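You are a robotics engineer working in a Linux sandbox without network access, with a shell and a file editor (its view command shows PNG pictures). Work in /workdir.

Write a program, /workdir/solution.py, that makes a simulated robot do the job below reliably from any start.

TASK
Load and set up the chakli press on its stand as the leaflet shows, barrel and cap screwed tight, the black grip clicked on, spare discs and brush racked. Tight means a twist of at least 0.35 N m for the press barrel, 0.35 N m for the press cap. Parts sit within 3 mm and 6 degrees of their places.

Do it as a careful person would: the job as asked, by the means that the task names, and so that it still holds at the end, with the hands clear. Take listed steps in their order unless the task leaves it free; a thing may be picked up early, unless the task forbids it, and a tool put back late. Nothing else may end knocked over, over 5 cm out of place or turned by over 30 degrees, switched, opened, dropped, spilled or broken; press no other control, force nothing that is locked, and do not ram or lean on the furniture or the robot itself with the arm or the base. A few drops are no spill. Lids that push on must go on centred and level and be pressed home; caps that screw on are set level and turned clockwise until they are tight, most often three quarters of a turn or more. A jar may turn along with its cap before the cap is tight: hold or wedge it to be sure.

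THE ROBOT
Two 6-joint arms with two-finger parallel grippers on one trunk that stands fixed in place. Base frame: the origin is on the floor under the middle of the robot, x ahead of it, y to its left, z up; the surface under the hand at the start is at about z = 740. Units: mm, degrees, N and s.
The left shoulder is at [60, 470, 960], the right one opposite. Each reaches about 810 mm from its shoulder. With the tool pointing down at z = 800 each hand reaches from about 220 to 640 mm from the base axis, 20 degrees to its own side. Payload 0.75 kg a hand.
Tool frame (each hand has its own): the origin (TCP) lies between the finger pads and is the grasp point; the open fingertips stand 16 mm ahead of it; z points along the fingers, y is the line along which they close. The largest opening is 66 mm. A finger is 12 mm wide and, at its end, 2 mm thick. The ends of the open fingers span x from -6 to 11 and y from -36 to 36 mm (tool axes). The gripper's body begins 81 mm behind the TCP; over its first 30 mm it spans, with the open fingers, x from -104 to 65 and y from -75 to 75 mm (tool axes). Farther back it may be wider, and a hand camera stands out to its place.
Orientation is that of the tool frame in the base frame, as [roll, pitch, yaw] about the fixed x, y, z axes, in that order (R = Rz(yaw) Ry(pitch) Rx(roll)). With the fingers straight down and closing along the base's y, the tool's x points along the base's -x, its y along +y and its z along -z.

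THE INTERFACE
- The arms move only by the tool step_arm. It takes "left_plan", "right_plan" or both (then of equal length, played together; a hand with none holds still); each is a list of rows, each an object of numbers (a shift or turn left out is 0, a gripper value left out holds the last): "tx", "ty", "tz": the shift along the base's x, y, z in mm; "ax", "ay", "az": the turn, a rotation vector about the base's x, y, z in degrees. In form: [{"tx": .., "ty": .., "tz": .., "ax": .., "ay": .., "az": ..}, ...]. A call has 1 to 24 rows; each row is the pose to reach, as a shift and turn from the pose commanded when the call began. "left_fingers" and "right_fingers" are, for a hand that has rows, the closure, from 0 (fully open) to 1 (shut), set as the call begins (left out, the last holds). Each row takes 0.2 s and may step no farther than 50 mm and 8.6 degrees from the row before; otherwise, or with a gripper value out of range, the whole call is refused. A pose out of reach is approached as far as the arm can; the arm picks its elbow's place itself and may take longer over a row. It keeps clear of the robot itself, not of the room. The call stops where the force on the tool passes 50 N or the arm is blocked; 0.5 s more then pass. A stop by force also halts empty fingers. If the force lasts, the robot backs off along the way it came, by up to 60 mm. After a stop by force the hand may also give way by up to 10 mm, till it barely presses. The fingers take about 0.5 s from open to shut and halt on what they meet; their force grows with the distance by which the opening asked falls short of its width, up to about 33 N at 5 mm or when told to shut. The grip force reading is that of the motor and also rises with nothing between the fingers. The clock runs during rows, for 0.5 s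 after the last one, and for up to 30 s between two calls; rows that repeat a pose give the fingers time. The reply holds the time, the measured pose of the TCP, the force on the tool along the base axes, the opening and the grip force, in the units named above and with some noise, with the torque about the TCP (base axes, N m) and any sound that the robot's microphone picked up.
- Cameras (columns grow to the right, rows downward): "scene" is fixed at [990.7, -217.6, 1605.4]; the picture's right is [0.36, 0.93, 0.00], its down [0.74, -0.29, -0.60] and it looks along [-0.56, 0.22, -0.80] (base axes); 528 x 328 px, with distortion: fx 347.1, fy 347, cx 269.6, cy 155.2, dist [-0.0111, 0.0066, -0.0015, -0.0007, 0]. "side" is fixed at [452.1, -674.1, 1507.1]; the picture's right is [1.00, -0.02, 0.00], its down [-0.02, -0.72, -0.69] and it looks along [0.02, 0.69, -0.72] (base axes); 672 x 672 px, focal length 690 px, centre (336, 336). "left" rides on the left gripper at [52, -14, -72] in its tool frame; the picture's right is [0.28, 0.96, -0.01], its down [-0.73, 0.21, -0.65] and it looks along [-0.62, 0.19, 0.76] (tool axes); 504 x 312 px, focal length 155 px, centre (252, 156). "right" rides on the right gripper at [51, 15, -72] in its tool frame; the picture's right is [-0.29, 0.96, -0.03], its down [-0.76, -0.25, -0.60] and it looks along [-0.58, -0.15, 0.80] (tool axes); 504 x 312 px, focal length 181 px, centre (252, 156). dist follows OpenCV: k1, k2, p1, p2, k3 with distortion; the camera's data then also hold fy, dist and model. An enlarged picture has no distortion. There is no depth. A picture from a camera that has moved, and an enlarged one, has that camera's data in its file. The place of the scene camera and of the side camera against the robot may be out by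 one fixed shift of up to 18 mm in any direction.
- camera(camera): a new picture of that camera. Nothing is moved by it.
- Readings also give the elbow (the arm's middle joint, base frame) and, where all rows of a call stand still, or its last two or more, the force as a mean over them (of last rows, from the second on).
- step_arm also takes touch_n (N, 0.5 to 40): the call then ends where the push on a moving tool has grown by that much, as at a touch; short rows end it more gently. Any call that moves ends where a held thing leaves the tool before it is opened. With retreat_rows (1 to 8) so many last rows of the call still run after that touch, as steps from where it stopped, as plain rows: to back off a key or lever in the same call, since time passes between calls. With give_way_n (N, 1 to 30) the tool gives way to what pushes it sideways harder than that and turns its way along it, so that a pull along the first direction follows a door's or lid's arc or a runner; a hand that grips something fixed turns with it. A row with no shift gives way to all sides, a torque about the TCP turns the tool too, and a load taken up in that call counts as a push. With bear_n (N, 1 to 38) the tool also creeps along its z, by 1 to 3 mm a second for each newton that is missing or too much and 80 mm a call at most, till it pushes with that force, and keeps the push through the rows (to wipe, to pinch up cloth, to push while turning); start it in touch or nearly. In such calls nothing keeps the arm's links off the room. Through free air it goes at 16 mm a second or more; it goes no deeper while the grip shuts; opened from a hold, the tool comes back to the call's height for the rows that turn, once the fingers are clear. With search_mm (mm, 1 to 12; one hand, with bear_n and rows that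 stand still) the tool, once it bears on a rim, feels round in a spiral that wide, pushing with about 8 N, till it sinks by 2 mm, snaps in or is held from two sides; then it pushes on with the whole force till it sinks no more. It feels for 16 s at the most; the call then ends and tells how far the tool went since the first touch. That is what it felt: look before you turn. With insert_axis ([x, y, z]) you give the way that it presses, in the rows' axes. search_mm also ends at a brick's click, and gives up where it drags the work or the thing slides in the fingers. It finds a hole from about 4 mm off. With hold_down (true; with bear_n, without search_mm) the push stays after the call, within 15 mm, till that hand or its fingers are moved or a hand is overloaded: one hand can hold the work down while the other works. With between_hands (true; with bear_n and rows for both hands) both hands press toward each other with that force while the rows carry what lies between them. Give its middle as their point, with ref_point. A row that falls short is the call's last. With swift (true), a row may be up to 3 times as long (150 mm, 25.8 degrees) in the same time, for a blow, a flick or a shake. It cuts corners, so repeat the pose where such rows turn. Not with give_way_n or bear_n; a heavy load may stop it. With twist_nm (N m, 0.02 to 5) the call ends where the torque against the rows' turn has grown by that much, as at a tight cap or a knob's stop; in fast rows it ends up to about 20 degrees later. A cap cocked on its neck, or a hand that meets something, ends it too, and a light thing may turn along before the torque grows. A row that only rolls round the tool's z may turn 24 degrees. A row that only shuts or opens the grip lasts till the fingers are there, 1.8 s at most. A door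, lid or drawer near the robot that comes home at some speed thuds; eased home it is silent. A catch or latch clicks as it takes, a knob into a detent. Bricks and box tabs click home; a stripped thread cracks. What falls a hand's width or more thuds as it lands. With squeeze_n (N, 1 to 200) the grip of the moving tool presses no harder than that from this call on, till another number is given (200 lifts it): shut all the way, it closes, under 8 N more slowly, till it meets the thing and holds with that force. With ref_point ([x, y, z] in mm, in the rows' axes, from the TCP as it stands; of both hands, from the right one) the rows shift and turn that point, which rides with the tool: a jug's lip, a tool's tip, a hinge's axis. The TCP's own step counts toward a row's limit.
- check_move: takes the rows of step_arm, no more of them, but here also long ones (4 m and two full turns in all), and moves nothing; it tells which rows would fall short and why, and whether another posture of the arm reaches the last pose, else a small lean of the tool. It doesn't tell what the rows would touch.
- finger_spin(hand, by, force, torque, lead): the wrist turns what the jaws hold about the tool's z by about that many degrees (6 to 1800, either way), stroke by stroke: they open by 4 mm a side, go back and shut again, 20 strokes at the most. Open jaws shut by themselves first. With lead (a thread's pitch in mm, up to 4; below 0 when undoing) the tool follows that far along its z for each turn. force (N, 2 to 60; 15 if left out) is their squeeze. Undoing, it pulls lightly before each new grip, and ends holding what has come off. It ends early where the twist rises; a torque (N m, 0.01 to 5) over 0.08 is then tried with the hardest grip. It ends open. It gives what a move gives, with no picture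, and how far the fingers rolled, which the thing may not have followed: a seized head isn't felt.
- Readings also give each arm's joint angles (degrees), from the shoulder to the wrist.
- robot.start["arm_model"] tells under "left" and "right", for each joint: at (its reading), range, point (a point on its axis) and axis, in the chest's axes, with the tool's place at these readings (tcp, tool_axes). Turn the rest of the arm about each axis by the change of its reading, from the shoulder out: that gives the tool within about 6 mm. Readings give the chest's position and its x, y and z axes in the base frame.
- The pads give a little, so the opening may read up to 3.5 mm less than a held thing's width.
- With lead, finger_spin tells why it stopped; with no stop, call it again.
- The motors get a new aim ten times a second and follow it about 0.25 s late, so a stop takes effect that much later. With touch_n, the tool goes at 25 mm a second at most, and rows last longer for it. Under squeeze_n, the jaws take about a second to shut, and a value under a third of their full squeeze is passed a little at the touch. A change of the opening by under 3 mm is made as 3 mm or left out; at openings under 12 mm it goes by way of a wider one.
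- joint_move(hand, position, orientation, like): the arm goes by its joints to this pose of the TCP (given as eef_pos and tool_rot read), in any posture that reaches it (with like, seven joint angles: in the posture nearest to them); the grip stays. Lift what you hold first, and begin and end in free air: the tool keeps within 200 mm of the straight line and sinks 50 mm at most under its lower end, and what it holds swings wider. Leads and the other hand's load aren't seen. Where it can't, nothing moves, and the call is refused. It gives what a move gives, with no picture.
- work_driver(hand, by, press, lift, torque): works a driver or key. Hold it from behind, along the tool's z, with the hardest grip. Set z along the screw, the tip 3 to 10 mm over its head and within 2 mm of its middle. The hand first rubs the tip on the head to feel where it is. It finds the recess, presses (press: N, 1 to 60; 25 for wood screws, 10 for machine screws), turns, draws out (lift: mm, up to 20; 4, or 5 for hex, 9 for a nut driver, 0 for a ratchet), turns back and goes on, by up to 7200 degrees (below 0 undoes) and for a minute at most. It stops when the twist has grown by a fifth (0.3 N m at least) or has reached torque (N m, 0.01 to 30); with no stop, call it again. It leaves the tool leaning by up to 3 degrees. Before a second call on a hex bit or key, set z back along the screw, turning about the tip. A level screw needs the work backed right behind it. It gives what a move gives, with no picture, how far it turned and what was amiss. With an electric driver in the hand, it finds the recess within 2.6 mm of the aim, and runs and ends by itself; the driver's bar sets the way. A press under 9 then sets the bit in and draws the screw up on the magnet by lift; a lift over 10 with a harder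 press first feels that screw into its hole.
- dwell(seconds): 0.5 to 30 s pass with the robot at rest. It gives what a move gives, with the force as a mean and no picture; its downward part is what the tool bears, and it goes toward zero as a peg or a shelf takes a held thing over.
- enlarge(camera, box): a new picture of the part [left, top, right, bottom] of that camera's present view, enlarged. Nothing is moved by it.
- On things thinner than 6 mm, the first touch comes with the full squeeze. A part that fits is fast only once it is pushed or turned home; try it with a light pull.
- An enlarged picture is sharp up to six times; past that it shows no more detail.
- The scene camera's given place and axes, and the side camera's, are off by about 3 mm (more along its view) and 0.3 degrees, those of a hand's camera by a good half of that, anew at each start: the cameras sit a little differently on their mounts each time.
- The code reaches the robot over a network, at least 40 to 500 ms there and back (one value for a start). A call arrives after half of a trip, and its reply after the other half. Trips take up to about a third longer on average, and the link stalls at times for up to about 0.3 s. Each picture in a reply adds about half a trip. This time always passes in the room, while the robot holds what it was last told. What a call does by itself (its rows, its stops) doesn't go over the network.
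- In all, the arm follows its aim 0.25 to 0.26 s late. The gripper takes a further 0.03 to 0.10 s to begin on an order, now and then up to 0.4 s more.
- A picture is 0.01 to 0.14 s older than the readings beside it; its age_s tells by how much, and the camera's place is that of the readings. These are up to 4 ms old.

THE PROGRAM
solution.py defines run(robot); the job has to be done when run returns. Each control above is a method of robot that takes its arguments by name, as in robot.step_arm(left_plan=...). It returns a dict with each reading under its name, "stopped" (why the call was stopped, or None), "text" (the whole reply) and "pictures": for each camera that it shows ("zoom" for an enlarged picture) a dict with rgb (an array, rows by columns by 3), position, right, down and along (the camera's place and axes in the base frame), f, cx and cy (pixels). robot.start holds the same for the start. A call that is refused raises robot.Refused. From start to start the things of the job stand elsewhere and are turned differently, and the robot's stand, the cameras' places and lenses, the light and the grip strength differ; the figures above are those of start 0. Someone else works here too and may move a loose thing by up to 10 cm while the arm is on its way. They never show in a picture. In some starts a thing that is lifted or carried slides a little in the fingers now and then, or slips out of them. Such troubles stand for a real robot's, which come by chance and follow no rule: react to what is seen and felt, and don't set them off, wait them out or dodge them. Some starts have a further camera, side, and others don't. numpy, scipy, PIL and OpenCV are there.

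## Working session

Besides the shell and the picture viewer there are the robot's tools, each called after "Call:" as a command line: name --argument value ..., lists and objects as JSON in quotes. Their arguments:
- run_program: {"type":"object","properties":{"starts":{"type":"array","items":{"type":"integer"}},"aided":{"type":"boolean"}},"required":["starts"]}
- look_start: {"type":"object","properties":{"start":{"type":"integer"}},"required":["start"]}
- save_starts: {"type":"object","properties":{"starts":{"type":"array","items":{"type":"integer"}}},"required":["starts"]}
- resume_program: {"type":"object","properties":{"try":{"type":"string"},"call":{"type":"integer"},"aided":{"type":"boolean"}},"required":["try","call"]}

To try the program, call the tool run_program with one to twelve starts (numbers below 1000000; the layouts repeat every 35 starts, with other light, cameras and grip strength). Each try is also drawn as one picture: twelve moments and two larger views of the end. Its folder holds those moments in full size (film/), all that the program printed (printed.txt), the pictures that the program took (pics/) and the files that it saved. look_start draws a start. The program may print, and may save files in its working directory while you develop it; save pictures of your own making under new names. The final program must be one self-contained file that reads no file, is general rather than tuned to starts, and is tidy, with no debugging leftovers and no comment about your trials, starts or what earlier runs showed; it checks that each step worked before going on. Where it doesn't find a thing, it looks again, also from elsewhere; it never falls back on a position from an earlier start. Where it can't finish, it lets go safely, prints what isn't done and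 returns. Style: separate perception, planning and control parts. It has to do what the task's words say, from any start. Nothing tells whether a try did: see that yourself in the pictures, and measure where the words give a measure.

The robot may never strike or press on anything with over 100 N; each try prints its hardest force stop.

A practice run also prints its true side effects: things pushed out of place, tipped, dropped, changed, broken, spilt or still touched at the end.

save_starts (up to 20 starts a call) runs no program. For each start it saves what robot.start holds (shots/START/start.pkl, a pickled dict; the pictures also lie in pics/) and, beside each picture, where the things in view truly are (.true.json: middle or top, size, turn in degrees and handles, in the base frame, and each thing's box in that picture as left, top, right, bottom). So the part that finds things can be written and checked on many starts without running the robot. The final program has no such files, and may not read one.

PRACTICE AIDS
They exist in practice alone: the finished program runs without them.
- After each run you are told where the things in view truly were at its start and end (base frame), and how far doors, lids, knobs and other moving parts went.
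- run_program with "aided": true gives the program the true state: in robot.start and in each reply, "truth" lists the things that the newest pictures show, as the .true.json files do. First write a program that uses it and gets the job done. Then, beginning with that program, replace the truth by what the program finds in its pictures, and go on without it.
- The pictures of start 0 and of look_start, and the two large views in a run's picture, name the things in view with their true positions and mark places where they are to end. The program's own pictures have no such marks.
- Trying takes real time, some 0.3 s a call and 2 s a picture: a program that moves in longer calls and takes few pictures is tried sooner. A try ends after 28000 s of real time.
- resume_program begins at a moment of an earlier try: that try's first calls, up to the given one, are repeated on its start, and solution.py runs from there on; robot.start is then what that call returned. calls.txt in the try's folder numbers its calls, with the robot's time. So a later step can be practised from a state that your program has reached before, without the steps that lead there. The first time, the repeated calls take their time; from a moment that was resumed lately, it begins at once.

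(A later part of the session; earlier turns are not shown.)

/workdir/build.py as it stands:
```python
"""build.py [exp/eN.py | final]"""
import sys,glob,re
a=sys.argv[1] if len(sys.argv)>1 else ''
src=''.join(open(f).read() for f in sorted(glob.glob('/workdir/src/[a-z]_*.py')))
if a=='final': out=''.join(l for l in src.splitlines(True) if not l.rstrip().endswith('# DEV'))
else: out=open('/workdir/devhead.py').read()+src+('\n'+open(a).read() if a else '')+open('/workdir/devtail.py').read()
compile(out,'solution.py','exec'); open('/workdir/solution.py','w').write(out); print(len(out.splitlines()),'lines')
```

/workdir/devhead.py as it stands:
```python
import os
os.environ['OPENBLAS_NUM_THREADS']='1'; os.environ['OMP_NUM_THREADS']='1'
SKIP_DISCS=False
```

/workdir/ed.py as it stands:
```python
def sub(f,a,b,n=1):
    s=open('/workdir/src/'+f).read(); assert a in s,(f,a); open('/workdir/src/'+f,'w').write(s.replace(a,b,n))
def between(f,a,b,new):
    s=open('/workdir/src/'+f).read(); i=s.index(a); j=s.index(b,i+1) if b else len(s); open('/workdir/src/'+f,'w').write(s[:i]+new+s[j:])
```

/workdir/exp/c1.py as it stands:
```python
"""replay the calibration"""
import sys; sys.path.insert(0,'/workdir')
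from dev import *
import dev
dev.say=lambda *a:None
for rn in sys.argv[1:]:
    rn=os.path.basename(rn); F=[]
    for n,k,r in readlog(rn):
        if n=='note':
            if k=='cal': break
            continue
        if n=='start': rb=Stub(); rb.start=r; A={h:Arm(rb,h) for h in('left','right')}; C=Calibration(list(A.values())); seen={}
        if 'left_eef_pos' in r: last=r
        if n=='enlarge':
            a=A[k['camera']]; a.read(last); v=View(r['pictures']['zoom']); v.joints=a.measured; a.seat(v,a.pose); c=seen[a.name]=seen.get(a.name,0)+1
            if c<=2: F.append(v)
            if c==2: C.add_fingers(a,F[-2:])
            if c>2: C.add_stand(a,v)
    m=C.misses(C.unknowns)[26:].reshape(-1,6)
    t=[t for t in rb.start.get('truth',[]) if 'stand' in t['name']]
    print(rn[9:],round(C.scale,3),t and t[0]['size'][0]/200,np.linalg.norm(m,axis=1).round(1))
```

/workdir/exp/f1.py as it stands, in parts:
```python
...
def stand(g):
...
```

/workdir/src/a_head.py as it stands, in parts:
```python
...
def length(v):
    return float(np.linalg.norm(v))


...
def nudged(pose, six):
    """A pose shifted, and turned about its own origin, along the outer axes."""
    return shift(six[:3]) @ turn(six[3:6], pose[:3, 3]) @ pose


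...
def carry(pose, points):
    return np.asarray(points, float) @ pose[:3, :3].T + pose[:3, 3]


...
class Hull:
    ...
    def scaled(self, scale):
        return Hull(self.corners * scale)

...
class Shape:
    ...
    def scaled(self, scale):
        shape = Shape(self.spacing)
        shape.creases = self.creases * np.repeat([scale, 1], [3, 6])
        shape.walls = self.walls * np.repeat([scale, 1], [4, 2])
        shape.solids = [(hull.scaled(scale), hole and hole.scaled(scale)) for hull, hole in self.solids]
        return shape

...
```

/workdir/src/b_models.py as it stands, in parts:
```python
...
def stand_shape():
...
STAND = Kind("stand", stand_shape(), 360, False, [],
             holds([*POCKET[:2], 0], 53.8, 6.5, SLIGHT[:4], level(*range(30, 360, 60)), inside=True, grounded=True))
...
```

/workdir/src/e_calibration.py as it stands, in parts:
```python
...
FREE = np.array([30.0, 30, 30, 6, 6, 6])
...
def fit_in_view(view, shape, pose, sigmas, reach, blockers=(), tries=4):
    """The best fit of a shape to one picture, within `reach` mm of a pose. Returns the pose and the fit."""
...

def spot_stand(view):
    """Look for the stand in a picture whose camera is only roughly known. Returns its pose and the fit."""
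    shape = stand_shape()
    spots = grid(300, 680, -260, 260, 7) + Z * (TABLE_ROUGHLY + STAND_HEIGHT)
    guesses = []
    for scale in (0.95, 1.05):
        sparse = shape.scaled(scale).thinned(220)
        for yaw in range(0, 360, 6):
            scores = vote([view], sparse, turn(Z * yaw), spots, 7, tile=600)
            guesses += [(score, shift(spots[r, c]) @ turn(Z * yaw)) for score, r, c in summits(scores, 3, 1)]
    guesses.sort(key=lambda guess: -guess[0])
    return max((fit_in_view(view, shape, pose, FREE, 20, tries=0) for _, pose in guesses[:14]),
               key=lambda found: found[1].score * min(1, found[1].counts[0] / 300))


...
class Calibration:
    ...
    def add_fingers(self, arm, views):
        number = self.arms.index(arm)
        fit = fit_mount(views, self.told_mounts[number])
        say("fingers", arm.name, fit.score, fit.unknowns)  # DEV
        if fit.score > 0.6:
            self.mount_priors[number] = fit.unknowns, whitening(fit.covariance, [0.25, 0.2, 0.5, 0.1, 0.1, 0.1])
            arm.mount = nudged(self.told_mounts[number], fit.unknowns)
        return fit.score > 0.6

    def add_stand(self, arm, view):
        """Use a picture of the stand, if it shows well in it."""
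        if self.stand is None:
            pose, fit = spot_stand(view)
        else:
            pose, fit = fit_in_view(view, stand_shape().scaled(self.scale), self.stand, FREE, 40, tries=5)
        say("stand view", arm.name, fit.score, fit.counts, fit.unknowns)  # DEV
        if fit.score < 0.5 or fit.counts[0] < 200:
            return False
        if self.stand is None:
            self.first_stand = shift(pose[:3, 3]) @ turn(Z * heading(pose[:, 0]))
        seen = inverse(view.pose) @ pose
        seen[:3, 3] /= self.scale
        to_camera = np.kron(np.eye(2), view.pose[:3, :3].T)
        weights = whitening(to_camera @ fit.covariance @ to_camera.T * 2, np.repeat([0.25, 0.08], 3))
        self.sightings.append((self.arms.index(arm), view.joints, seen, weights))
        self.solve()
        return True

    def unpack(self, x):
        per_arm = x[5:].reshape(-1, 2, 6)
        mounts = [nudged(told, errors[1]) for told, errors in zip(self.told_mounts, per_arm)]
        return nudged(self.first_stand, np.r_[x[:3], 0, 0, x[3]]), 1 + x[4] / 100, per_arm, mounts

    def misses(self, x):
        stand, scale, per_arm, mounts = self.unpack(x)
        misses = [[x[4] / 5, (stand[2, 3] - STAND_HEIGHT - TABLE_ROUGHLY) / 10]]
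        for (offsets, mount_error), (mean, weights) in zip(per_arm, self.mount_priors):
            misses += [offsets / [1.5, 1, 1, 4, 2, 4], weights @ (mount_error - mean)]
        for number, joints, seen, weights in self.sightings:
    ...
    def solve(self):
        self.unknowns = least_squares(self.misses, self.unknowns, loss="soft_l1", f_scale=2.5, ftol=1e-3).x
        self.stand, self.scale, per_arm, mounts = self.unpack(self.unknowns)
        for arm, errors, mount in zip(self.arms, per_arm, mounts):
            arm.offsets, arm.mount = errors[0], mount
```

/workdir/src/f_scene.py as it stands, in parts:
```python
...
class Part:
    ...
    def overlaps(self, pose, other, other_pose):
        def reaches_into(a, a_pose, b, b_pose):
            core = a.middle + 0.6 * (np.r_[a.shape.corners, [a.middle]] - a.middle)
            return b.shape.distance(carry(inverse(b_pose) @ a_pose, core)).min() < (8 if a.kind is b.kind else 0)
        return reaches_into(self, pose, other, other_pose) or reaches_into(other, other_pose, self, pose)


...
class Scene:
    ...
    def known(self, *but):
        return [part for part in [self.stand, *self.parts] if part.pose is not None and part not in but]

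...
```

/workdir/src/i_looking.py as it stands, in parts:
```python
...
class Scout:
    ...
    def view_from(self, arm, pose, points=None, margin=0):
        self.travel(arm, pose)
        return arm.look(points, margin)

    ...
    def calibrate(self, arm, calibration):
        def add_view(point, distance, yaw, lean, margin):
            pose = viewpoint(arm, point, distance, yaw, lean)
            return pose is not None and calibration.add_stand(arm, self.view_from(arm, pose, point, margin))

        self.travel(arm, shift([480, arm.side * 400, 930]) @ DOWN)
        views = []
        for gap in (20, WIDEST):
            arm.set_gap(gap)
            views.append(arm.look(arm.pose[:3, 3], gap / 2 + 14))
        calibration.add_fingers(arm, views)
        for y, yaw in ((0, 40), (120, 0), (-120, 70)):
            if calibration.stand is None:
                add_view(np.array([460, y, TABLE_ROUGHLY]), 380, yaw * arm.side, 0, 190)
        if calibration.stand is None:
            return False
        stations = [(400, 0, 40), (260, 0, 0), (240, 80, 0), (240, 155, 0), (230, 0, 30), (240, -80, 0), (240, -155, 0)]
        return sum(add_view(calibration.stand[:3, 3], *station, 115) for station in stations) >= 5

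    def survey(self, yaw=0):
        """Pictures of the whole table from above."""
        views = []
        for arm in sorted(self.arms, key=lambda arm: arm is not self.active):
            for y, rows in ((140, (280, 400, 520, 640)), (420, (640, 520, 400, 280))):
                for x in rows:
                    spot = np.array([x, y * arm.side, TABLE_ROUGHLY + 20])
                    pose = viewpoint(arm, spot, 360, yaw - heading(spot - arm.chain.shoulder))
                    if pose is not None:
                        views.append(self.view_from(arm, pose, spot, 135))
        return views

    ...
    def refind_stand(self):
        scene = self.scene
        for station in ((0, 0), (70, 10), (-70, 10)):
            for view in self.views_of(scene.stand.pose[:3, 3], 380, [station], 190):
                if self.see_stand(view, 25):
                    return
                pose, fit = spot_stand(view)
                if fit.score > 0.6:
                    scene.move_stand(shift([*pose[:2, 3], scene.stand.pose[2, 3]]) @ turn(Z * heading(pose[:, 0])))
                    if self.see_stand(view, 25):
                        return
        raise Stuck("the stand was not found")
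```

```bash
cd /workdir && python - <<'E'
from ed import *
sub('e_calibration.py','''def spot_stand(view):
    """Look for the stand in a picture whose camera is only roughly known. Returns its pose and the fit."""
    shape = stand_shape()
''','''def spot_stand(view, shape):
    """Look for the stand in a picture whose camera is only roughly known. Returns its pose and the fit."""
''')
sub('e_calibration.py','''        if self.stand is None:
            pose, fit = spot_stand(view)
        else:
            pose, fit = fit_in_view(view, stand_shape().scaled(self.scale), self.stand, FREE, 40, tries=5)
''','''        shape = STAND.shape.scaled(self.scale)
        finds = [] if self.stand is None else [fit_in_view(view, shape, self.stand, FREE, 40, tries=5)]
        if not finds or finds[0][1].score < 0.7:
            finds.append(spot_stand(view, shape))
        pose, fit = max(finds, key=lambda found: found[1].score)
''')
sub('e_calibration.py','''        if fit.score < 0.5 or fit.counts[0] < 200:
            return False
''','''        if fit.score < 0.5 or fit.counts[0] < 200:
            return
''')
sub('e_calibration.py','''        self.solve()
        return True

''','''        self.solve()

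    def review(self, arm):
        """Leave out the sightings that the others do not bear out. Tells whether this arm still has enough."""
        while self.sightings:
            misses = np.linalg.norm(self.misses(self.unknowns)[-6 * len(self.sightings):].reshape(-1, 6), axis=1)
            if misses.max() < 6:
                break
            del self.sightings[misses.argmax()]
            self.solve()
        return sum(self.arms[number] is arm for number, *_ in self.sightings) >= 5

''')
sub('e_calibration.py','''            arm.mount = nudged(self.told_mounts[number], fit.unknowns)
        return fit.score > 0.6
''','''            arm.mount = nudged(self.told_mounts[number], fit.unknowns)
''')
sub('i_looking.py','''            return pose is not None and calibration.add_stand(arm, self.view_from(arm, pose, point, margin))
''','''            if pose is not None:
                calibration.add_stand(arm, self.view_from(arm, pose, point, margin))
''')
between('i_looking.py','        stations = [(400','    def survey','''        for station in ((400, 0, 40), (260, 0, 0), (240, 80, 0), (240, 155, 0), (230, 0, 30), (240, -80, 0), (240, -155, 0)):
            add_view(calibration.stand[:3, 3], *station, 115)
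        return calibration.review(arm)

''')
sub('i_looking.py','spot_stand(view)','spot_stand(view, scene.stand.shape)')
sub('f_scene.py','''        return reaches_into(self, pose, other, other_pose) or reaches_into(other, other_pose, self, pose)''','''        return (length(carry(pose, self.middle) - carry(other_pose, other.middle)) < 12
                or reaches_into(self, pose, other, other_pose) or reaches_into(other, other_pose, self, pose))''')
E
sed -i 's/    m=C.misses/    C.review(a); m=C.misses/' exp/c1.py; python exp/c1.py runs/027_start23; ./lg 027_start23 | grep -c xxx
```

```text
23 1.021 1.025 [1.3 1.2 0.6 1.2 0.6 1.2 1.1 1.4 0.6 1.1 1.2 1.2 1.3 1.  1. ]
0
```

```bash
cd /workdir && python build.py && python lint.py
```

```text
2479 lines
attr? any 2322
```

Call:
run_program --starts '[0,3,4,5,6,7,11,14,18,19,20,21]' --aided true

```text
start 0: the program ran to its end; ended at 1065 s after 641 calls; force stops 1, the hardest at 50 N; side effects: none; picture: runs/028_start0/film.png
truly, at the start (base frame, mm): press stand middle [443.0, -49.0, 763.0], turned 11.0 degrees; steel press disc middle [485.0, -364.0, 775.0], turned 92.0 degrees; steel press disc middle [515.0, -362.0, 775.0], turned 92.0 degrees; steel press disc middle [545.0, -361.0, 775.0], turned 92.0 degrees; steel press disc middle [576.0, -360.0, 775.0], turned 92.0 degrees; steel press disc middle [606.0, -359.0, 775.0], turned 92.0 degrees; steel press disc middle [636.0, -357.0, 775.0], turned 92.0 degrees; six sided press ring middle [536.0, 157.0, 760.0], turned 96.0 degrees; brass star disc middle [442.0, -271.0, 762.0], turned 55.0 degrees; dough roll middle [409.0, 297.0, 781.0], turned 97.0 degrees; press plunger middle [484.0, 222.0, 796.0], turned 31.0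 degrees; steel wing grip middle [357.0, 193.0, 762.0], turned -91.0 degrees; blue disc brush middle [615.0, -284.0, 795.0], turned 88.0 degrees; press barrel middle [619.0, 381.0, 767.0], turned 29.0 degrees; press cap middle [480.0, 110.0, 765.0], turned 47.0 degrees; black palm grip middle [547.0, -250.0, 766.0], turned 60.0 degrees
truly, at the end (base frame, mm): press stand middle [423.0, -56.0, 763.0], turned 9.0 degrees; steel press disc middle [345.0, -20.0, 775.0], turned 99.0 degrees; steel press disc middle [374.0, -17.0, 775.0], turned 99.0 degrees; steel press disc middle [401.0, -11.0, 775.0], turned 99.0 degrees; steel press disc middle [429.0, -6.0, 775.0], turned 100.0 degrees; steel press disc middle [457.0, -2.0, 775.0], turned 99.0 degrees; steel press disc middle [485.0, 1.0, 775.0], turned 99.0 degrees; six sided press ring middle [408.0, -67.0, 775.0], turned 8.0 degrees; brass star disc middle [408.0, -67.0, 773.0], turned 74.0 degrees; dough roll middle [406.0, -66.0, 804.0], turned -138.0 degrees; press plunger middle [484.0, 222.0, 796.0], turned 31.0 degrees; steel wing grip middle [357.0, 193.0, 762.0], turned -91.0 degrees; blue disc brush middle [615.0, -284.0, 795.0], turned 88.0 degrees; press barrel middle [408.0, -67.0, 819.0], turned 155.0 degrees; press cap middle [480.0, 110.0, 765.0], turned 47.0 degrees; black palm grip middle [547.0, -250.0, 766.0], turned 60.0 degrees
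Stopped, because not found: dough. Not done: dough, plunger, wing grip, cap, black grip, brush.

start 3: the program ran to its end; ended at 884 s after 524 calls; force stops 0; side effects: none; picture: runs/028_start3/film.png
truly, at the start (base frame, mm): press stand middle [385.0, -17.0, 760.0], turned 145.0 degrees; steel press disc middle [371.0, -306.0, 771.0], turned 78.0 degrees; steel press disc middle [401.0, -312.0, 771.0], turned 78.0 degrees; steel press disc middle [430.0, -319.0, 771.0], turned 78.0 degrees; steel press disc middle [460.0, -325.0, 771.0], turned 78.0 degrees; steel press disc middle [489.0, -331.0, 771.0], turned 78.0 degrees; steel press disc middle [519.0, -338.0, 771.0], turned 78.0 degrees; six sided press ring middle [554.0, 180.0, 758.0], turned -170.0 degrees; brass star disc middle [351.0, -212.0, 759.0], turned -109.0 degrees; dough roll middle [415.0, 273.0, 778.0], turned 51.0 degrees; press plunger middle [540.0, 246.0, 793.0], turned 106.0 degrees; steel wing grip middle [346.0, 270.0, 761.0], turned 114.0 degrees; blue disc brush middle [505.0, -258.0, 792.0], turned -127.0 degrees; press barrel middle [548.0, 356.0, 773.0], turned 30.0 degrees; press cap middle [450.0, 199.0, 763.0], turned 68.0 degrees; black palm grip middle [415.0, -241.0, 762.0], turned -173.0 degrees
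truly, at the end (base frame, mm): press stand middle [379.0, 14.0, 760.0], turned 147.0 degrees; steel press disc middle [413.0, -63.0, 771.0], turned 57.0 degrees; steel press disc middle [389.0, -48.0, 771.0], turned 57.0 degrees; steel press disc middle [365.0, -33.0, 771.0], turned 58.0 degrees; steel press disc middle [342.0, -18.0, 771.0], turned 57.0 degrees; steel press disc middle [318.0, -2.0, 771.0], turned 57.0 degrees; steel press disc middle [294.0, 13.0, 771.0], turned 57.0 degrees; six sided press ring middle [395.0, 40.0, 765.0], turned 147.0 degrees; brass star disc middle [396.0, 40.0, 763.0], turned 137.0 degrees; dough roll middle [415.0, 273.0, 778.0], turned 51.0 degrees; press plunger middle [540.0, 246.0, 793.0], turned 106.0 degrees; steel wing grip middle [346.0, 270.0, 761.0], turned 114.0 degrees; blue disc brush middle [505.0, -258.0, 792.0], turned -127.0 degrees; press barrel middle [913.0, 458.0, 763.0], turned -8.0 degrees; press cap middle [450.0, 199.0, 763.0], turned 68.0 degrees; black palm grip middle [415.0, -241.0, 762.0], turned -174.0 degrees
Stopped, because not found: barrel. Not done: barrel, dough, plunger, wing grip, cap, black grip, brush.

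start 4: the program ran to its end; ended at 893 s after 534 calls; force stops 0; side effects: none; picture: runs/028_start4/film.png
truly, at the start (base frame, mm): press stand middle [505.0, -22.0, 772.0], turned 87.0 degrees; steel press disc middle [422.0, -311.0, 783.0], turned 87.0 degrees; steel press disc middle [451.0, -312.0, 783.0], turned 87.0 degrees; steel press disc middle [480.0, -313.0, 783.0], turned 87.0 degrees; steel press disc middle [508.0, -315.0, 783.0], turned 87.0 degrees; steel press disc middle [537.0, -316.0, 783.0], turned 87.0 degrees; steel press disc middle [566.0, -317.0, 783.0], turned 87.0 degrees; six sided press ring middle [521.0, 173.0, 770.0], turned 18.0 degrees; brass star disc middle [385.0, -220.0, 771.0], turned -110.0 degrees; dough roll middle [586.0, 341.0, 789.0], turned -60.0 degrees; press plunger middle [595.0, 267.0, 803.0], turned 28.0 degrees; steel wing grip middle [341.0, 281.0, 772.0], turned -77.0 degrees; blue disc brush middle [551.0, -249.0, 802.0], turned -115.0 degrees; press barrel middle [523.0, 358.0, 786.0], turned 83.0 degrees; press cap middle [442.0, 208.0, 775.0], turned -128.0 degrees; black palm grip middle [457.0, -215.0, 774.0], turned -139.0 degrees
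truly, at the end (base frame, mm): press stand middle [369.0, -55.0, 772.0], turned 85.0 degrees; steel press disc middle [358.0, -267.0, 783.0], turned 91.0 degrees; steel press disc middle [450.0, -312.0, 783.0], turned 87.0 degrees; steel press disc middle [479.0, -313.0, 783.0], turned 87.0 degrees; steel press disc middle [508.0, -315.0, 783.0], turned 87.0 degrees; steel press disc middle [537.0, -316.0, 783.0], turned 87.0 degrees; steel press disc middle [566.0, -317.0, 783.0], turned 87.0 degrees; six sided press ring middle [521.0, 173.0, 770.0], turned 18.0 degrees; brass star disc middle [385.0, -219.0, 771.0], turned -111.0 degrees; dough roll middle [586.0, 341.0, 789.0], turned -60.0 degrees; press plunger middle [595.0, 267.0, 803.0], turned 28.0 degrees; steel wing grip middle [341.0, 281.0, 772.0], turned -77.0 degrees; blue disc brush middle [551.0, -249.0, 802.0], turned -115.0 degrees; press barrel middle [523.0, 358.0, 786.0], turned 83.0 degrees; press cap middle [442.0, 208.0, 775.0], turned -128.0 degrees; black palm grip middle [456.0, -214.0, 774.0], turned -139.0 degrees
Stopped, because the spare disc did not go in. Not done: spare disc, spare disc, spare disc, spare disc, spare disc, spare disc, ring, star disc, barrel, dough, plunger, wing grip, cap, black grip, brush.

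start 5: the program ran to its end; ended at 560 s after 316 calls; force stops 0; side effects: none; picture: runs/028_start5/film.png
truly, at the start (base frame, mm): press stand middle [441.0, 119.0, 769.0], turned -5.0 degrees; steel press disc middle [429.0, -222.0, 781.0], turned 98.0 degrees; steel press disc middle [459.0, -218.0, 781.0], turned 98.0 degrees; steel press disc middle [489.0, -214.0, 781.0], turned 98.0 degrees; steel press disc middle [519.0, -210.0, 781.0], turned 98.0 degrees; steel press disc middle [549.0, -206.0, 781.0], turned 98.0 degrees; steel press disc middle [579.0, -202.0, 781.0], turned 98.0 degrees; six sided press ring middle [535.0, 309.0, 767.0], turned -149.0 degrees; brass star disc middle [378.0, -132.0, 768.0], turned -75.0 degrees; dough roll middle [306.0, 470.0, 787.0], turned -58.0 degrees; press plunger middle [553.0, 421.0, 802.0], turned -126.0 degrees; steel wing grip middle [336.0, 375.0, 768.0], turned -89.0 degrees; blue disc brush middle [537.0, -125.0, 801.0], turned -136.0 degrees; press barrel middle [511.0, 481.0, 784.0], turned 169.0 degrees; press cap middle [445.0, 264.0, 772.0], turned 156.0 degrees; black palm grip middle [456.0, -94.0, 772.0], turned -76.0 degrees
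truly, at the end (base frame, mm): press stand middle [431.0, 113.0, 769.0], turned -7.0 degrees; steel press disc middle [367.0, 169.0, 781.0], turned 83.0 degrees; steel press disc middle [395.0, 166.0, 781.0], turned 84.0 degrees; steel press disc middle [489.0, -214.0, 781.0], turned 98.0 degrees; steel press disc middle [519.0, -210.0, 781.0], turned 98.0 degrees; steel press disc middle [549.0, -206.0, 781.0], turned 98.0 degrees; steel press disc middle [579.0, -202.0, 781.0], turned 98.0 degrees; six sided press ring middle [535.0, 309.0, 767.0], turned -149.0 degrees; brass star disc middle [378.0, -132.0, 768.0], turned -75.0 degrees; dough roll middle [306.0, 470.0, 787.0], turned -58.0 degrees; press plunger middle [553.0, 421.0, 802.0], turned -126.0 degrees; steel wing grip middle [336.0, 375.0, 768.0], turned -89.0 degrees; blue disc brush middle [537.0, -125.0, 801.0], turned -136.0 degrees; press barrel middle [511.0, 481.0, 784.0], turned 169.0 degrees; press cap middle [445.0, 264.0, 772.0], turned 156.0 degrees; black palm grip middle [456.0, -94.0, 772.0], turned -76.0 degrees
Stopped, because the spare disc cannot be reached. Not done: spare disc, spare disc, spare disc, spare disc, ring, star disc, barrel, dough, plunger, wing grip, cap, black grip, brush.

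start 6: the program ran to its end; ended at 1388 s after 797 calls; force stops 0; side effects: none; picture: runs/028_start6/film.png
truly, at the start (base frame, mm): press stand middle [453.0, -16.0, 770.0], turned 174.0 degrees; steel press disc middle [429.0, -342.0, 781.0], turned 91.0 degrees; steel press disc middle [459.0, -342.0, 781.0], turned 91.0 degrees; steel press disc middle [489.0, -342.0, 781.0], turned 91.0 degrees; steel press disc middle [520.0, -341.0, 781.0], turned 91.0 degrees; steel press disc middle [550.0, -341.0, 781.0], turned 91.0 degrees; steel press disc middle [580.0, -341.0, 781.0], turned 91.0 degrees; six sided press ring middle [521.0, 161.0, 767.0], turned 144.0 degrees; brass star disc middle [385.0, -252.0, 769.0], turned 84.0 degrees; dough roll middle [335.0, 320.0, 787.0], turned -152.0 degrees; press plunger middle [464.0, 294.0, 803.0], turned -46.0 degrees; steel wing grip middle [352.0, 227.0, 769.0], turned -81.0 degrees; blue disc brush middle [564.0, -247.0, 802.0], turned 120.0 degrees; press barrel middle [591.0, 293.0, 782.0], turned -39.0 degrees; press cap middle [437.0, 157.0, 772.0], turned -143.0 degrees; black palm grip middle [459.0, -225.0, 772.0], turned -83.0 degrees
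truly, at the end (base frame, mm): press stand middle [391.0, 13.0, 770.0], turned 176.0 degrees; steel press disc middle [457.0, -37.0, 781.0], turned 86.0 degrees; steel press disc middle [430.0, -36.0, 782.0], turned 86.0 degrees; steel press disc middle [401.0, -35.0, 782.0], turned 86.0 degrees; steel press disc middle [373.0, -31.0, 782.0], turned 86.0 degrees; steel press disc middle [345.0, -30.0, 782.0], turned 86.0 degrees; steel press disc middle [316.0, -28.0, 782.0], turned 86.0 degrees; six sided press ring middle [393.0, 44.0, 775.0], turned 54.0 degrees; brass star disc middle [392.0, 43.0, 773.0], turned -120.0 degrees; dough roll middle [393.0, 44.0, 804.0], turned -180.0 degrees; press plunger middle [393.0, 44.0, 877.0], turned -85.0 degrees; steel wing grip middle [392.0, 44.0, 848.0], turned -4.0 degrees; blue disc brush middle [314.0, 72.0, 816.0], turned 4.0 degrees; press barrel middle [393.0, 44.0, 819.0], turned 69.0 degrees; press cap middle [393.0, 44.0, 865.0], turned -90.0 degrees; black palm grip middle [393.0, 44.0, 921.0], turned -8.0 degrees

start 7: the program ran to its end; ended at 793 s after 446 calls; force stops 2, the hardest at 50 N; side effects: none; picture: runs/028_start7/film.png
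truly, at the start (base frame, mm): press stand middle [449.0, -83.0, 769.0], turned -69.0 degrees; steel press disc middle [415.0, -423.0, 779.0], turned 98.0 degrees; steel press disc middle [443.0, -419.0, 779.0], turned 98.0 degrees; steel press disc middle [472.0, -416.0, 779.0], turned 98.0 degrees; steel press disc middle [500.0, -412.0, 779.0], turned 98.0 degrees; steel press disc middle [529.0, -408.0, 779.0], turned 98.0 degrees; steel press disc middle [557.0, -404.0, 779.0], turned 98.0 degrees; six sided press ring middle [536.0, 89.0, 767.0], turned -61.0 degrees; brass star disc middle [368.0, -339.0, 768.0], turned -84.0 degrees; dough roll middle [327.0, 289.0, 787.0], turned 171.0 degrees; press plunger middle [471.0, 289.0, 801.0], turned -85.0 degrees; steel wing grip middle [344.0, 199.0, 770.0], turned 71.0 degrees; blue disc brush middle [531.0, -296.0, 799.0], turned -143.0 degrees; press barrel middle [476.0, 232.0, 784.0], turned -6.0 degrees; press cap middle [422.0, 130.0, 772.0], turned 44.0 degrees; black palm grip middle [443.0, -314.0, 771.0], turned -97.0 degrees
truly, at the end (base frame, mm): press stand middle [409.0, -65.0, 769.0], turned -72.0 degrees; steel press disc middle [431.0, 13.0, 779.0], turned -162.0 degrees; steel press disc middle [439.0, -13.0, 780.0], turned -162.0 degrees; steel press disc middle [448.0, -38.0, 780.0], turned 18.0 degrees; steel press disc middle [456.0, -63.0, 779.0], turned 18.0 degrees; steel press disc middle [462.0, -89.0, 780.0], turned -162.0 degrees; steel press disc middle [472.0, -115.0, 780.0], turned 18.0 degrees; six sided press ring middle [382.0, -74.0, 773.0], turned -72.0 degrees; brass star disc middle [382.0, -75.0, 772.0], turned -62.0 degrees; dough roll middle [327.0, 289.0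, 787.0], turned 171.0 degrees; press plunger middle [471.0, 289.0, 801.0], turned -85.0 degrees; steel wing grip middle [344.0, 199.0, 770.0], turned 71.0 degrees; blue disc brush middle [529.0, -297.0, 799.0], turned -144.0 degrees; press barrel middle [476.0, 229.0, 784.0], turned -69.0 degrees; press cap middle [422.0, 130.0, 772.0], turned 44.0 degrees; black palm grip middle [441.0, -314.0, 771.0], turned -98.0 degrees
Stopped, because the barrel cannot be reached. Not done: barrel, dough, plunger, wing grip, cap, black grip, brush.

start 11: the program ran to its end; ended at 1430 s after 796 calls; force stops 0; side effects: none; picture: runs/028_start11/film.png
truly, at the start (base frame, mm): press stand middle [460.0, -78.0, 772.0], turned -95.0 degrees; steel press disc middle [350.0, -385.0, 783.0], turned 88.0 degrees; steel press disc middle [379.0, -385.0, 783.0], turned 88.0 degrees; steel press disc middle [408.0, -386.0, 783.0], turned 88.0 degrees; steel press disc middle [437.0, -387.0, 783.0], turned 88.0 degrees; steel press disc middle [466.0, -388.0, 783.0], turned 88.0 degrees; steel press disc middle [496.0, -389.0, 783.0], turned 88.0 degrees; six sided press ring middle [502.0, 93.0, 770.0], turned -89.0 degrees; brass star disc middle [317.0, -290.0, 771.0], turned -80.0 degrees; dough roll middle [283.0, 75.0, 790.0], turned 146.0 degrees; press plunger middle [417.0, 198.0, 804.0], turned 27.0 degrees; steel wing grip middle [338.0, 190.0, 772.0], turned -97.0 degrees; blue disc brush middle [486.0, -320.0, 803.0], turned 172.0 degrees; press barrel middle [560.0, 283.0, 787.0], turned 8.0 degrees; press cap middle [428.0, 115.0, 775.0], turned -133.0 degrees; black palm grip middle [396.0, -284.0, 775.0], turned -105.0 degrees
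truly, at the end (base frame, mm): press stand middle [362.0, -63.0, 772.0], turned -94.0 degrees; steel press disc middle [411.0, 2.0, 783.0], turned 176.0 degrees; steel press disc middle [408.0, -25.0, 783.0], turned 177.0 degrees; steel press disc middle [409.0, -52.0, 783.0], turned 176.0 degrees; steel press disc middle [407.0, -79.0, 783.0], turned 176.0 degrees; steel press disc middle [403.0, -107.0, 783.0], turned 176.0 degrees; steel press disc middle [401.0, -134.0, 783.0], turned 177.0 degrees; six sided press ring middle [333.0, -61.0, 777.0], turned -95.0 degrees; brass star disc middle [333.0, -61.0, 775.0], turned -66.0 degrees; dough roll middle [332.0, -61.0, 805.0], turned 134.0 degrees; press plunger middle [333.0, -62.0, 876.0], turned -39.0 degrees; steel wing grip middle [333.0, -61.0, 847.0], turned 87.0 degrees; blue disc brush middle [307.0, -137.0, 816.0], turned -152.0 degrees; press barrel middle [333.0, -61.0, 819.0], turned 146.0 degrees; press cap middle [333.0, -61.0, 864.0], turned -50.0 degrees; black palm grip middle [333.0, -62.0, 918.0], turned -79.0 degrees

start 14: the program ran to its end; ended at 995 s after 593 calls; force stops 0; side effects: press barrel is still touched; picture: runs/028_start14/film.png
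truly, at the start (base frame, mm): press stand middle [510.0, 1.0, 771.0], turned -83.0 degrees; steel press disc middle [374.0, -279.0, 782.0], turned 90.0 degrees; steel press disc middle [403.0, -279.0, 782.0], turned 90.0 degrees; steel press disc middle [433.0, -279.0, 782.0], turned 90.0 degrees; steel press disc middle [462.0, -279.0, 782.0], turned 90.0 degrees; steel press disc middle [491.0, -279.0, 782.0], turned 90.0 degrees; steel press disc middle [521.0, -278.0, 782.0], turned 90.0 degrees; six sided press ring middle [575.0, 251.0, 770.0], turned -23.0 degrees; brass star disc middle [332.0, -185.0, 770.0], turned 91.0 degrees; dough roll middle [506.0, 411.0, 790.0], turned -59.0 degrees; press plunger middle [496.0, 319.0, 804.0], turned -118.0 degrees; steel wing grip middle [379.0, 316.0, 772.0], turned 106.0 degrees; blue disc brush middle [493.0, -200.0, 802.0], turned -6.0 degrees; press barrel middle [616.0, 337.0, 787.0], turned -68.0 degrees; press cap middle [482.0, 231.0, 775.0], turned 129.0 degrees; black palm grip middle [377.0, 17.0, 762.0], turned 67.0 degrees
truly, at the end (base frame, mm): press stand middle [358.0, -6.0, 771.0], turned -84.0 degrees; steel press disc middle [395.0, 67.0, 782.0], turned 6.0 degrees; steel press disc middle [399.0, 39.0, 782.0], turned -174.0 degrees; steel press disc middle [402.0, 12.0, 782.0], turned -174.0 degrees; steel press disc middle [405.0, -16.0, 782.0], turned -174.0 degrees; steel press disc middle [406.0, -43.0, 782.0], turned -174.0 degrees; steel press disc middle [411.0, -70.0, 782.0], turned 6.0 degrees; six sided press ring middle [337.0, 573.0, 898.0], turned 109.0 degrees; brass star disc middle [336.0, 572.0, 896.0], turned -142.0 degrees; dough roll middle [337.0, 575.0, 925.0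], turned -28.0 degrees; press plunger middle [496.0, 319.0, 804.0], turned -118.0 degrees; steel wing grip middle [379.0, 316.0, 772.0], turned 106.0 degrees; blue disc brush middle [493.0, -200.0, 802.0], turned -6.0 degrees; press barrel middle [340.0, 573.0, 940.0], turned 76.0 degrees; press cap middle [482.0, 231.0, 775.0], turned 129.0 degrees; black palm grip middle [430.0, 141.0, 762.0], turned 76.0 degrees
Stopped, because not found: dough. Not done: dough, plunger, wing grip, cap, black grip, brush.

start 18: the program ran to its end; ended at 1830 s after 1024 calls; force stops 0; side effects: none; picture: runs/028_start18/film.png
truly, at the start (base frame, mm): press stand middle [479.0, 46.0, 771.0], turned 160.0 degrees; steel press disc middle [455.0, -244.0, 782.0], turned 90.0 degrees; steel press disc middle [486.0, -244.0, 782.0], turned 90.0 degrees; steel press disc middle [517.0, -245.0, 782.0], turned 90.0 degrees; steel press disc middle [548.0, -245.0, 782.0], turned 90.0 degrees; steel press disc middle [579.0, -245.0, 782.0], turned 90.0 degrees; steel press disc middle [610.0, -245.0, 782.0], turned 90.0 degrees; six sided press ring middle [582.0, 254.0, 768.0], turned -97.0 degrees; brass star disc middle [411.0, -152.0, 770.0], turned 123.0 degrees; dough roll middle [470.0, 299.0, 788.0], turned -138.0 degrees; press plunger middle [365.0, 411.0, 804.0], turned 107.0 degrees; steel wing grip middle [376.0, 308.0, 769.0], turned 109.0 degrees; blue disc brush middle [588.0, -175.0, 803.0], turned -15.0 degrees; press barrel middle [579.0, 421.0, 786.0], turned 176.0 degrees; press cap middle [479.0, 206.0, 773.0], turned -130.0 degrees; black palm grip middle [514.0, -144.0, 773.0], turned 108.0 degrees
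truly, at the end (base frame, mm): press stand middle [433.0, 64.0, 771.0], turned 161.0 degrees; steel press disc middle [486.0, -5.0, 783.0], turned 71.0 degrees; steel press disc middle [459.0, 4.0, 783.0], turned 71.0 degrees; steel press disc middle [432.0, 15.0, 782.0], turned 71.0 degrees; steel press disc middle [404.0, 25.0, 783.0], turned 71.0 degrees; steel press disc middle [376.0, 33.0, 783.0], turned 71.0 degrees; steel press disc middle [349.0, 42.0, 782.0], turned -109.0 degrees; six sided press ring middle [443.0, 94.0, 776.0], turned 159.0 degrees; brass star disc middle [444.0, 94.0, 774.0], turned -115.0 degrees; dough roll middle [443.0, 94.0, 805.0], turned -132.0 degrees; press plunger middle [443.0, 95.0, 881.0], turned 125.0 degrees; steel wing grip middle [443.0, 94.0, 851.0], turned 161.0 degrees; blue disc brush middle [373.0, 143.0, 818.0], turned 36.0 degrees; press barrel middle [443.0, 94.0, 821.0], turned -49.0 degrees; press cap middle [443.0, 94.0, 869.0], turned 96.0 degrees; black palm grip middle [443.0, 95.0, 926.0], turned 167.0 degrees

start 19: the program ran to its end; ended at 1435 s after 807 calls; force stops 1, the hardest at 50 N; side effects: none; picture: runs/028_start19/film.png
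truly, at the start (base frame, mm): press stand middle [455.0, -23.0, 770.0], turned 4.0 degrees; steel press disc middle [400.0, -317.0, 782.0], turned 98.0 degrees; steel press disc middle [431.0, -313.0, 782.0], turned 98.0 degrees; steel press disc middle [462.0, -309.0, 782.0], turned 98.0 degrees; steel press disc middle [493.0, -304.0, 782.0], turned 98.0 degrees; steel press disc middle [524.0, -300.0, 782.0], turned 98.0 degrees; steel press disc middle [555.0, -296.0, 782.0], turned 98.0 degrees; six sided press ring middle [490.0, 113.0, 756.0], turned 175.0 degrees; brass star disc middle [345.0, -231.0, 770.0], turned -100.0 degrees; dough roll middle [370.0, 396.0, 788.0], turned 147.0 degrees; press plunger middle [402.0, 318.0, 804.0], turned -28.0 degrees; steel wing grip middle [329.0, 280.0, 769.0], turned -101.0 degrees; blue disc brush middle [526.0, -202.0, 803.0], turned -155.0 degrees; press barrel middle [511.0, 308.0, 786.0], turned 18.0 degrees; press cap middle [443.0, 194.0, 773.0], turned 47.0 degrees; black palm grip middle [423.0, -228.0, 773.0], turned 33.0 degrees
truly, at the end (base frame, mm): press stand middle [387.0, -37.0, 770.0], turned -1.0 degrees; steel press disc middle [315.0, 14.0, 782.0], turned 89.0 degrees; steel press disc middle [343.0, 10.0, 782.0], turned 89.0 degrees; steel press disc middle [373.0, 12.0, 782.0], turned 89.0 degrees; steel press disc middle [402.0, 9.0, 782.0], turned 89.0 degrees; steel press disc middle [431.0, 11.0, 782.0], turned 89.0 degrees; steel press disc middle [460.0, 11.0, 782.0], turned 89.0 degrees; six sided press ring middle [386.0, -68.0, 776.0], turned 177.0 degrees; brass star disc middle [385.0, -67.0, 774.0], turned -97.0 degrees; dough roll middle [386.0, -69.0, 805.0], turned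 -116.0 degrees; press plunger middle [386.0, -69.0, 881.0], turned -1.0 degrees; steel wing grip middle [385.0, -68.0, 851.0], turned -180.0 degrees; blue disc brush middle [469.0, -92.0, 818.0], turned -57.0 degrees; press barrel middle [386.0, -68.0, 821.0], turned 32.0 degrees; press cap middle [386.0, -68.0, 868.0], turned 24.0 degrees; black palm grip middle [386.0, -69.0, 926.0], turned 40.0 degrees

start 20: the program ran to its end; ended at 1469 s after 844 calls; force stops 2, the hardest at 50 N; side effects: none; picture: runs/028_start20/film.png
truly, at the start (base frame, mm): press stand middle [502.0, -1.0, 762.0], turned -101.0 degrees; steel press disc middle [373.0, -282.0, 773.0], turned 84.0 degrees; steel press disc middle [404.0, -285.0, 773.0], turned 84.0 degrees; steel press disc middle [435.0, -288.0, 773.0], turned 84.0 degrees; steel press disc middle [466.0, -292.0, 773.0], turned 84.0 degrees; steel press disc middle [496.0, -295.0, 773.0], turned 84.0 degrees; steel press disc middle [527.0, -298.0, 773.0], turned 84.0 degrees; six sided press ring middle [548.0, 229.0, 759.0], turned -94.0 degrees; brass star disc middle [342.0, -179.0, 761.0], turned -112.0 degrees; dough roll middle [425.0, 324.0, 780.0], turned 88.0 degrees; press plunger middle [500.0, 282.0, 795.0], turned 3.0 degrees; steel wing grip middle [342.0, 274.0, 761.0], turned 75.0 degrees; blue disc brush middle [504.0, -204.0, 794.0], turned 95.0 degrees; press barrel middle [564.0, 405.0, 773.0], turned 49.0 degrees; press cap middle [467.0, 194.0, 764.0], turned -33.0 degrees; black palm grip middle [434.0, -205.0, 764.0], turned -24.0 degrees
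truly, at the end (base frame, mm): press stand middle [371.0, 11.0, 762.0], turned -104.0 degrees; steel press disc middle [434.0, 70.0, 774.0], turned -14.0 degrees; steel press disc middle [429.0, 42.0, 774.0], turned 165.0 degrees; steel press disc middle [422.0, 14.0, 774.0], turned 166.0 degrees; steel press disc middle [413.0, -14.0, 774.0], turned 166.0 degrees; steel press disc middle [406.0, -43.0, 774.0], turned -14.0 degrees; steel press disc middle [398.0, -70.0, 774.0], turned 166.0 degrees; six sided press ring middle [341.0, 19.0, 767.0], turned -104.0 degrees; brass star disc middle [340.0, 19.0, 765.0], turned -46.0 degrees; dough roll middle [342.0, 17.0, 796.0], turned 57.0 degrees; press plunger middle [500.0, 282.0, 795.0], turned 3.0 degrees; steel wing grip middle [343.0, 274.0, 761.0], turned 75.0 degrees; blue disc brush middle [503.0, -205.0, 794.0], turned 94.0 degrees; press barrel middle [341.0, 19.0, 812.0], turned 89.0 degrees; press cap middle [467.0, 194.0, 764.0], turned -33.0 degrees; black palm grip middle [433.0, -205.0, 764.0], turned -24.0 degrees
Stopped, because not found: dough. Not done: dough, plunger, wing grip, cap, black grip, brush.

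start 21: the program ran to its end; ended at 1765 s after 948 calls; force stops 0; side effects: none; picture: runs/028_start21/film.png
truly, at the start (base frame, mm): press stand middle [498.0, 115.0, 769.0], turned -102.0 degrees; steel press disc middle [398.0, -228.0, 780.0], turned 87.0 degrees; steel press disc middle [455.0, -215.0, 780.0], turned 99.0 degrees; steel press disc middle [484.0, -210.0, 780.0], turned 99.0 degrees; steel press disc middle [512.0, -206.0, 780.0], turned 99.0 degrees; steel press disc middle [541.0, -201.0, 780.0], turned 99.0 degrees; steel press disc middle [589.0, -180.0, 780.0], turned 103.0 degrees; six sided press ring middle [519.0, 302.0, 768.0], turned 57.0 degrees; brass star disc middle [370.0, -139.0, 768.0], turned -100.0 degrees; dough roll middle [415.0, 362.0, 788.0], turned -160.0 degrees; press plunger middle [474.0, 410.0, 802.0], turned -87.0 degrees; steel wing grip middle [320.0, 366.0, 771.0], turned 89.0 degrees; blue disc brush middle [540.0, -91.0, 800.0], turned 133.0 degrees; press barrel middle [560.0, 404.0, 785.0], turned 109.0 degrees; press cap middle [416.0, 297.0, 773.0], turned 159.0 degrees; black palm grip middle [448.0, -135.0, 772.0], turned -59.0 degrees
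truly, at the end (base frame, mm): press stand middle [366.0, 57.0, 769.0], turned -102.0 degrees; steel press disc middle [424.0, 115.0, 780.0], turned 168.0 degrees; steel press disc middle [419.0, 88.0, 780.0], turned 168.0 degrees; steel press disc middle [412.0, 62.0, 780.0], turned 168.0 degrees; steel press disc middle [406.0, 36.0, 780.0], turned 168.0 degrees; steel press disc middle [402.0, 9.0, 780.0], turned 168.0 degrees; steel press disc middle [394.0, -17.0, 780.0], turned 168.0 degrees; six sided press ring middle [338.0, 63.0, 774.0], turned 16.0 degrees; brass star disc middle [337.0, 63.0, 772.0], turned 66.0 degrees; dough roll middle [338.0, 63.0, 801.0], turned 157.0 degrees; press plunger middle [338.0, 64.0, 871.0], turned -131.0 degrees; steel wing grip middle [337.0, 64.0, 844.0], turned 77.0 degrees; blue disc brush middle [301.0, -7.0, 813.0], turned 141.0 degrees; press barrel middle [338.0, 63.0, 816.0], turned -28.0 degrees; press cap middle [338.0, 63.0, 860.0], turned 47.0 degrees; black palm grip middle [338.0, 64.0, 913.0], turned -81.0 degrees
```

```bash
cd /workdir && ./rs 028; for s in 0 14 20; do echo == $s; ./lg 028_start$s | grep -A60 "STEP dough" | grep -v "twist\|see dough" | head -32 | cut -c1-150; done
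```

```text
0: d1 d4! d1 d1 d1 d1 d1 rin1 sta0 bar0 bar1! dou1! dou0
11: d1 d1 d1 d1 d1 d1 rin4 sta0 bar1 dou1 plu2 win0! win1 cap2 bla1 bru1
14: d1 d1 d1 d1 d1 d1 rin1 sta0 bar1 dou1
18: d1 d1 d1 d1 d1 d1 rin1 sta0 bar7! bar9! bar1 dou1 plu1 win1 cap2 bla1 bru0 bru1
19: d1 d1 d1 d1 d1 d1 rin1 sta0 bar1 dou1 plu1 win1 cap2 bla1 bru1
20: d0 d4! d1 d0 d4! d5! d1 d1 d1 d1 d1 rin1 sta0 bar1!!!! dou1! dou0
21: d0 d1 d0 d1 d0 d4! d1 d4 d1 d1 rin1 sta0 bar1 dou1 plu1 win1 cap2 bla1 bru1
3: d1 d1 d1 d1 d4! d0 d4! d1 d1 rin1 sta0 bar0
4: d4! d6! d4! d11! d0 d0 d5! d4!
5: d1 d1 d0
6: d1 d1 d1 d1 d1 d1 rin1 sta0 bar1 dou1 plu1 win1 cap3 bla1 bru0 bru0 bru0 bru1
7: d1 d1 d4! d0 d0! d1 d1 d1 d1 rin1 sta0 bar0
== 0
527 STEP dough 3.78 left [0. 0. 48.] [-0.5 0. -0.8] False [27. 44. 77. -1. 89. -2.]
535 settle [0.57 0.3 1.1 0.0 0.0 0.2]
537 closed dough gap 30.8 of 36.32 [0.1 0.7 -0.6 0.0 -0.1 -0.1]
540 held dough 0.77 187 31.1 [-0.1 0.0 -0.8] [1.1 0.2 -0.2]
540 lookout [-25.62 -12.3 -31.8]
542 see stand 0.76 [183] [0.8 -0.0 -0.4 -0.0]
543 see barrel 0.78 270 [0.1 -0.5 0.] [-0. 0. -0.]
545 settle [-0.61 0.3 -0.5 -0.0 -0.1 0.1]
546 rim 0 [-0. 0.5 -3.95] [-0.0 -0.1 0.2]
547 settle [-1.43 1.2 -3.7 0.6 0.3 -0.0]
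549 settle [-0.05 0.3 -0. -0.0 0.1 0.0]
554 STOPPED step_arm stopped in row 6 (left hand): the force on the tool passed its limit at 50 N (the readings are from after the stop); the commande
554 MISHAP the left arm was stopped: stopped in row 6 (left hand): the force on the tool passed its limit at 50 N (the readings are from after the sto
554 STEP dough 0.75 right [0. 0. 48.] [0. 0. -1.] False [-45. 42. 61. -0. 77. -7.]
556 resync False [0.29 -1.1 -4.2 0.1 -0.6 -0.3]
636 found dough [485.86 -368.8 769.8] [-0.0 1. 0.] 0.5 2.8
641 END mem 221
== 14
475 STEP dough 1.03 left [0. 0. 48.] [0. 0. -1.] False [8. 31. 94. 0. 56. -2.]
483 settle [0.02 0.2 0.2 0.0 0.3 0.2]
485 closed dough gap 30.7 of 35.32 [-0.6 -0.0 -0.1 0.0 -0.0 0.0]
488 held dough 0.74 350 30.7 [-1.2 0.3 -1.1] [-0.7 -0.1 -0.4]
488 lookout [0. 0. 0.]
489 see stand 0.85 [87] [0.2 -0.7 -0.6 -0.2]
490 see barrel 0.64 470 [-0.3 -0.4 0.] [-0. -0. -0.0]
491 settle [-0.23 2.3 -3.5 0.4 0.2 0.2]
493 settle [-0.35 0. -0.8 0.0 -0.0 0.0]
494 rim 0 [0.16 -0.2 -3.7] [0.2 0.0 0.0]
495 settle [-0.17 -0.1 -3.1 0.2 0.1 0.2]
503 see stand 0.76 [80] [-0.4 -0.5 -0.1 0.0]
584 found dough [258.16 -592.6 766.9] [-0.9 0.3 -0.1] 0.5 2.79
588 found dough [283.45 -604.4 767.2] [-0.9 0.3 -0.2] 0.4 1.87
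593 END mem 224
== 20
741 STEP dough 0.57 left [0. 0. 48.] [0. 0. -1.] False [22. 24. 109. 0. 47. 2.]
747 settle [0.21 -0.3 -0.6 0.0 -0.0 -0.2]
749 closed dough gap 32.8 of 37.1 [-0.22 -0.6 -0.4 0.1 -0.1 0.1]
751 held dough 0.71 340 32.8 [-1.3 0.1 -0.9] [0.0 -0.2 -0.1]
751 lookout [0. 0. 0.]
752 see stand 0.74 [173] [-0.2 0.2 0.1 -0.0]
753 see barrel 0.65 415 [0.3 0.1 0.] [-0. 0. -0.0]
754 settle [-0.06 -0.1 -0.2 0.0 -0.0 -0.0]
755 rim 0 [-0.49 -0.3 -4.7] [0.3 0.2 -0.1]
756 settle [0.31 -0.1 -0.5 -0.0 -0.0 -0.0]
761 STOPPED step_arm stopped in row 2 (left hand): the force on the tool passed its limit at 50 N (the readings are from after the stop); the commande
761 MISHAP the left arm was stopped: stopped in row 2 (left hand): the force on the tool passed its limit at 50 N (the readings are from after the sto
761 STEP dough 1.14 left [0. 0. 48.] [0. 0. -1.] False [58. 42. 62. 0. 77. 4.]
763 resync False [-2.58 4.5 -6.8 0.9 0.7 -0.2]
844 END mem 217
```

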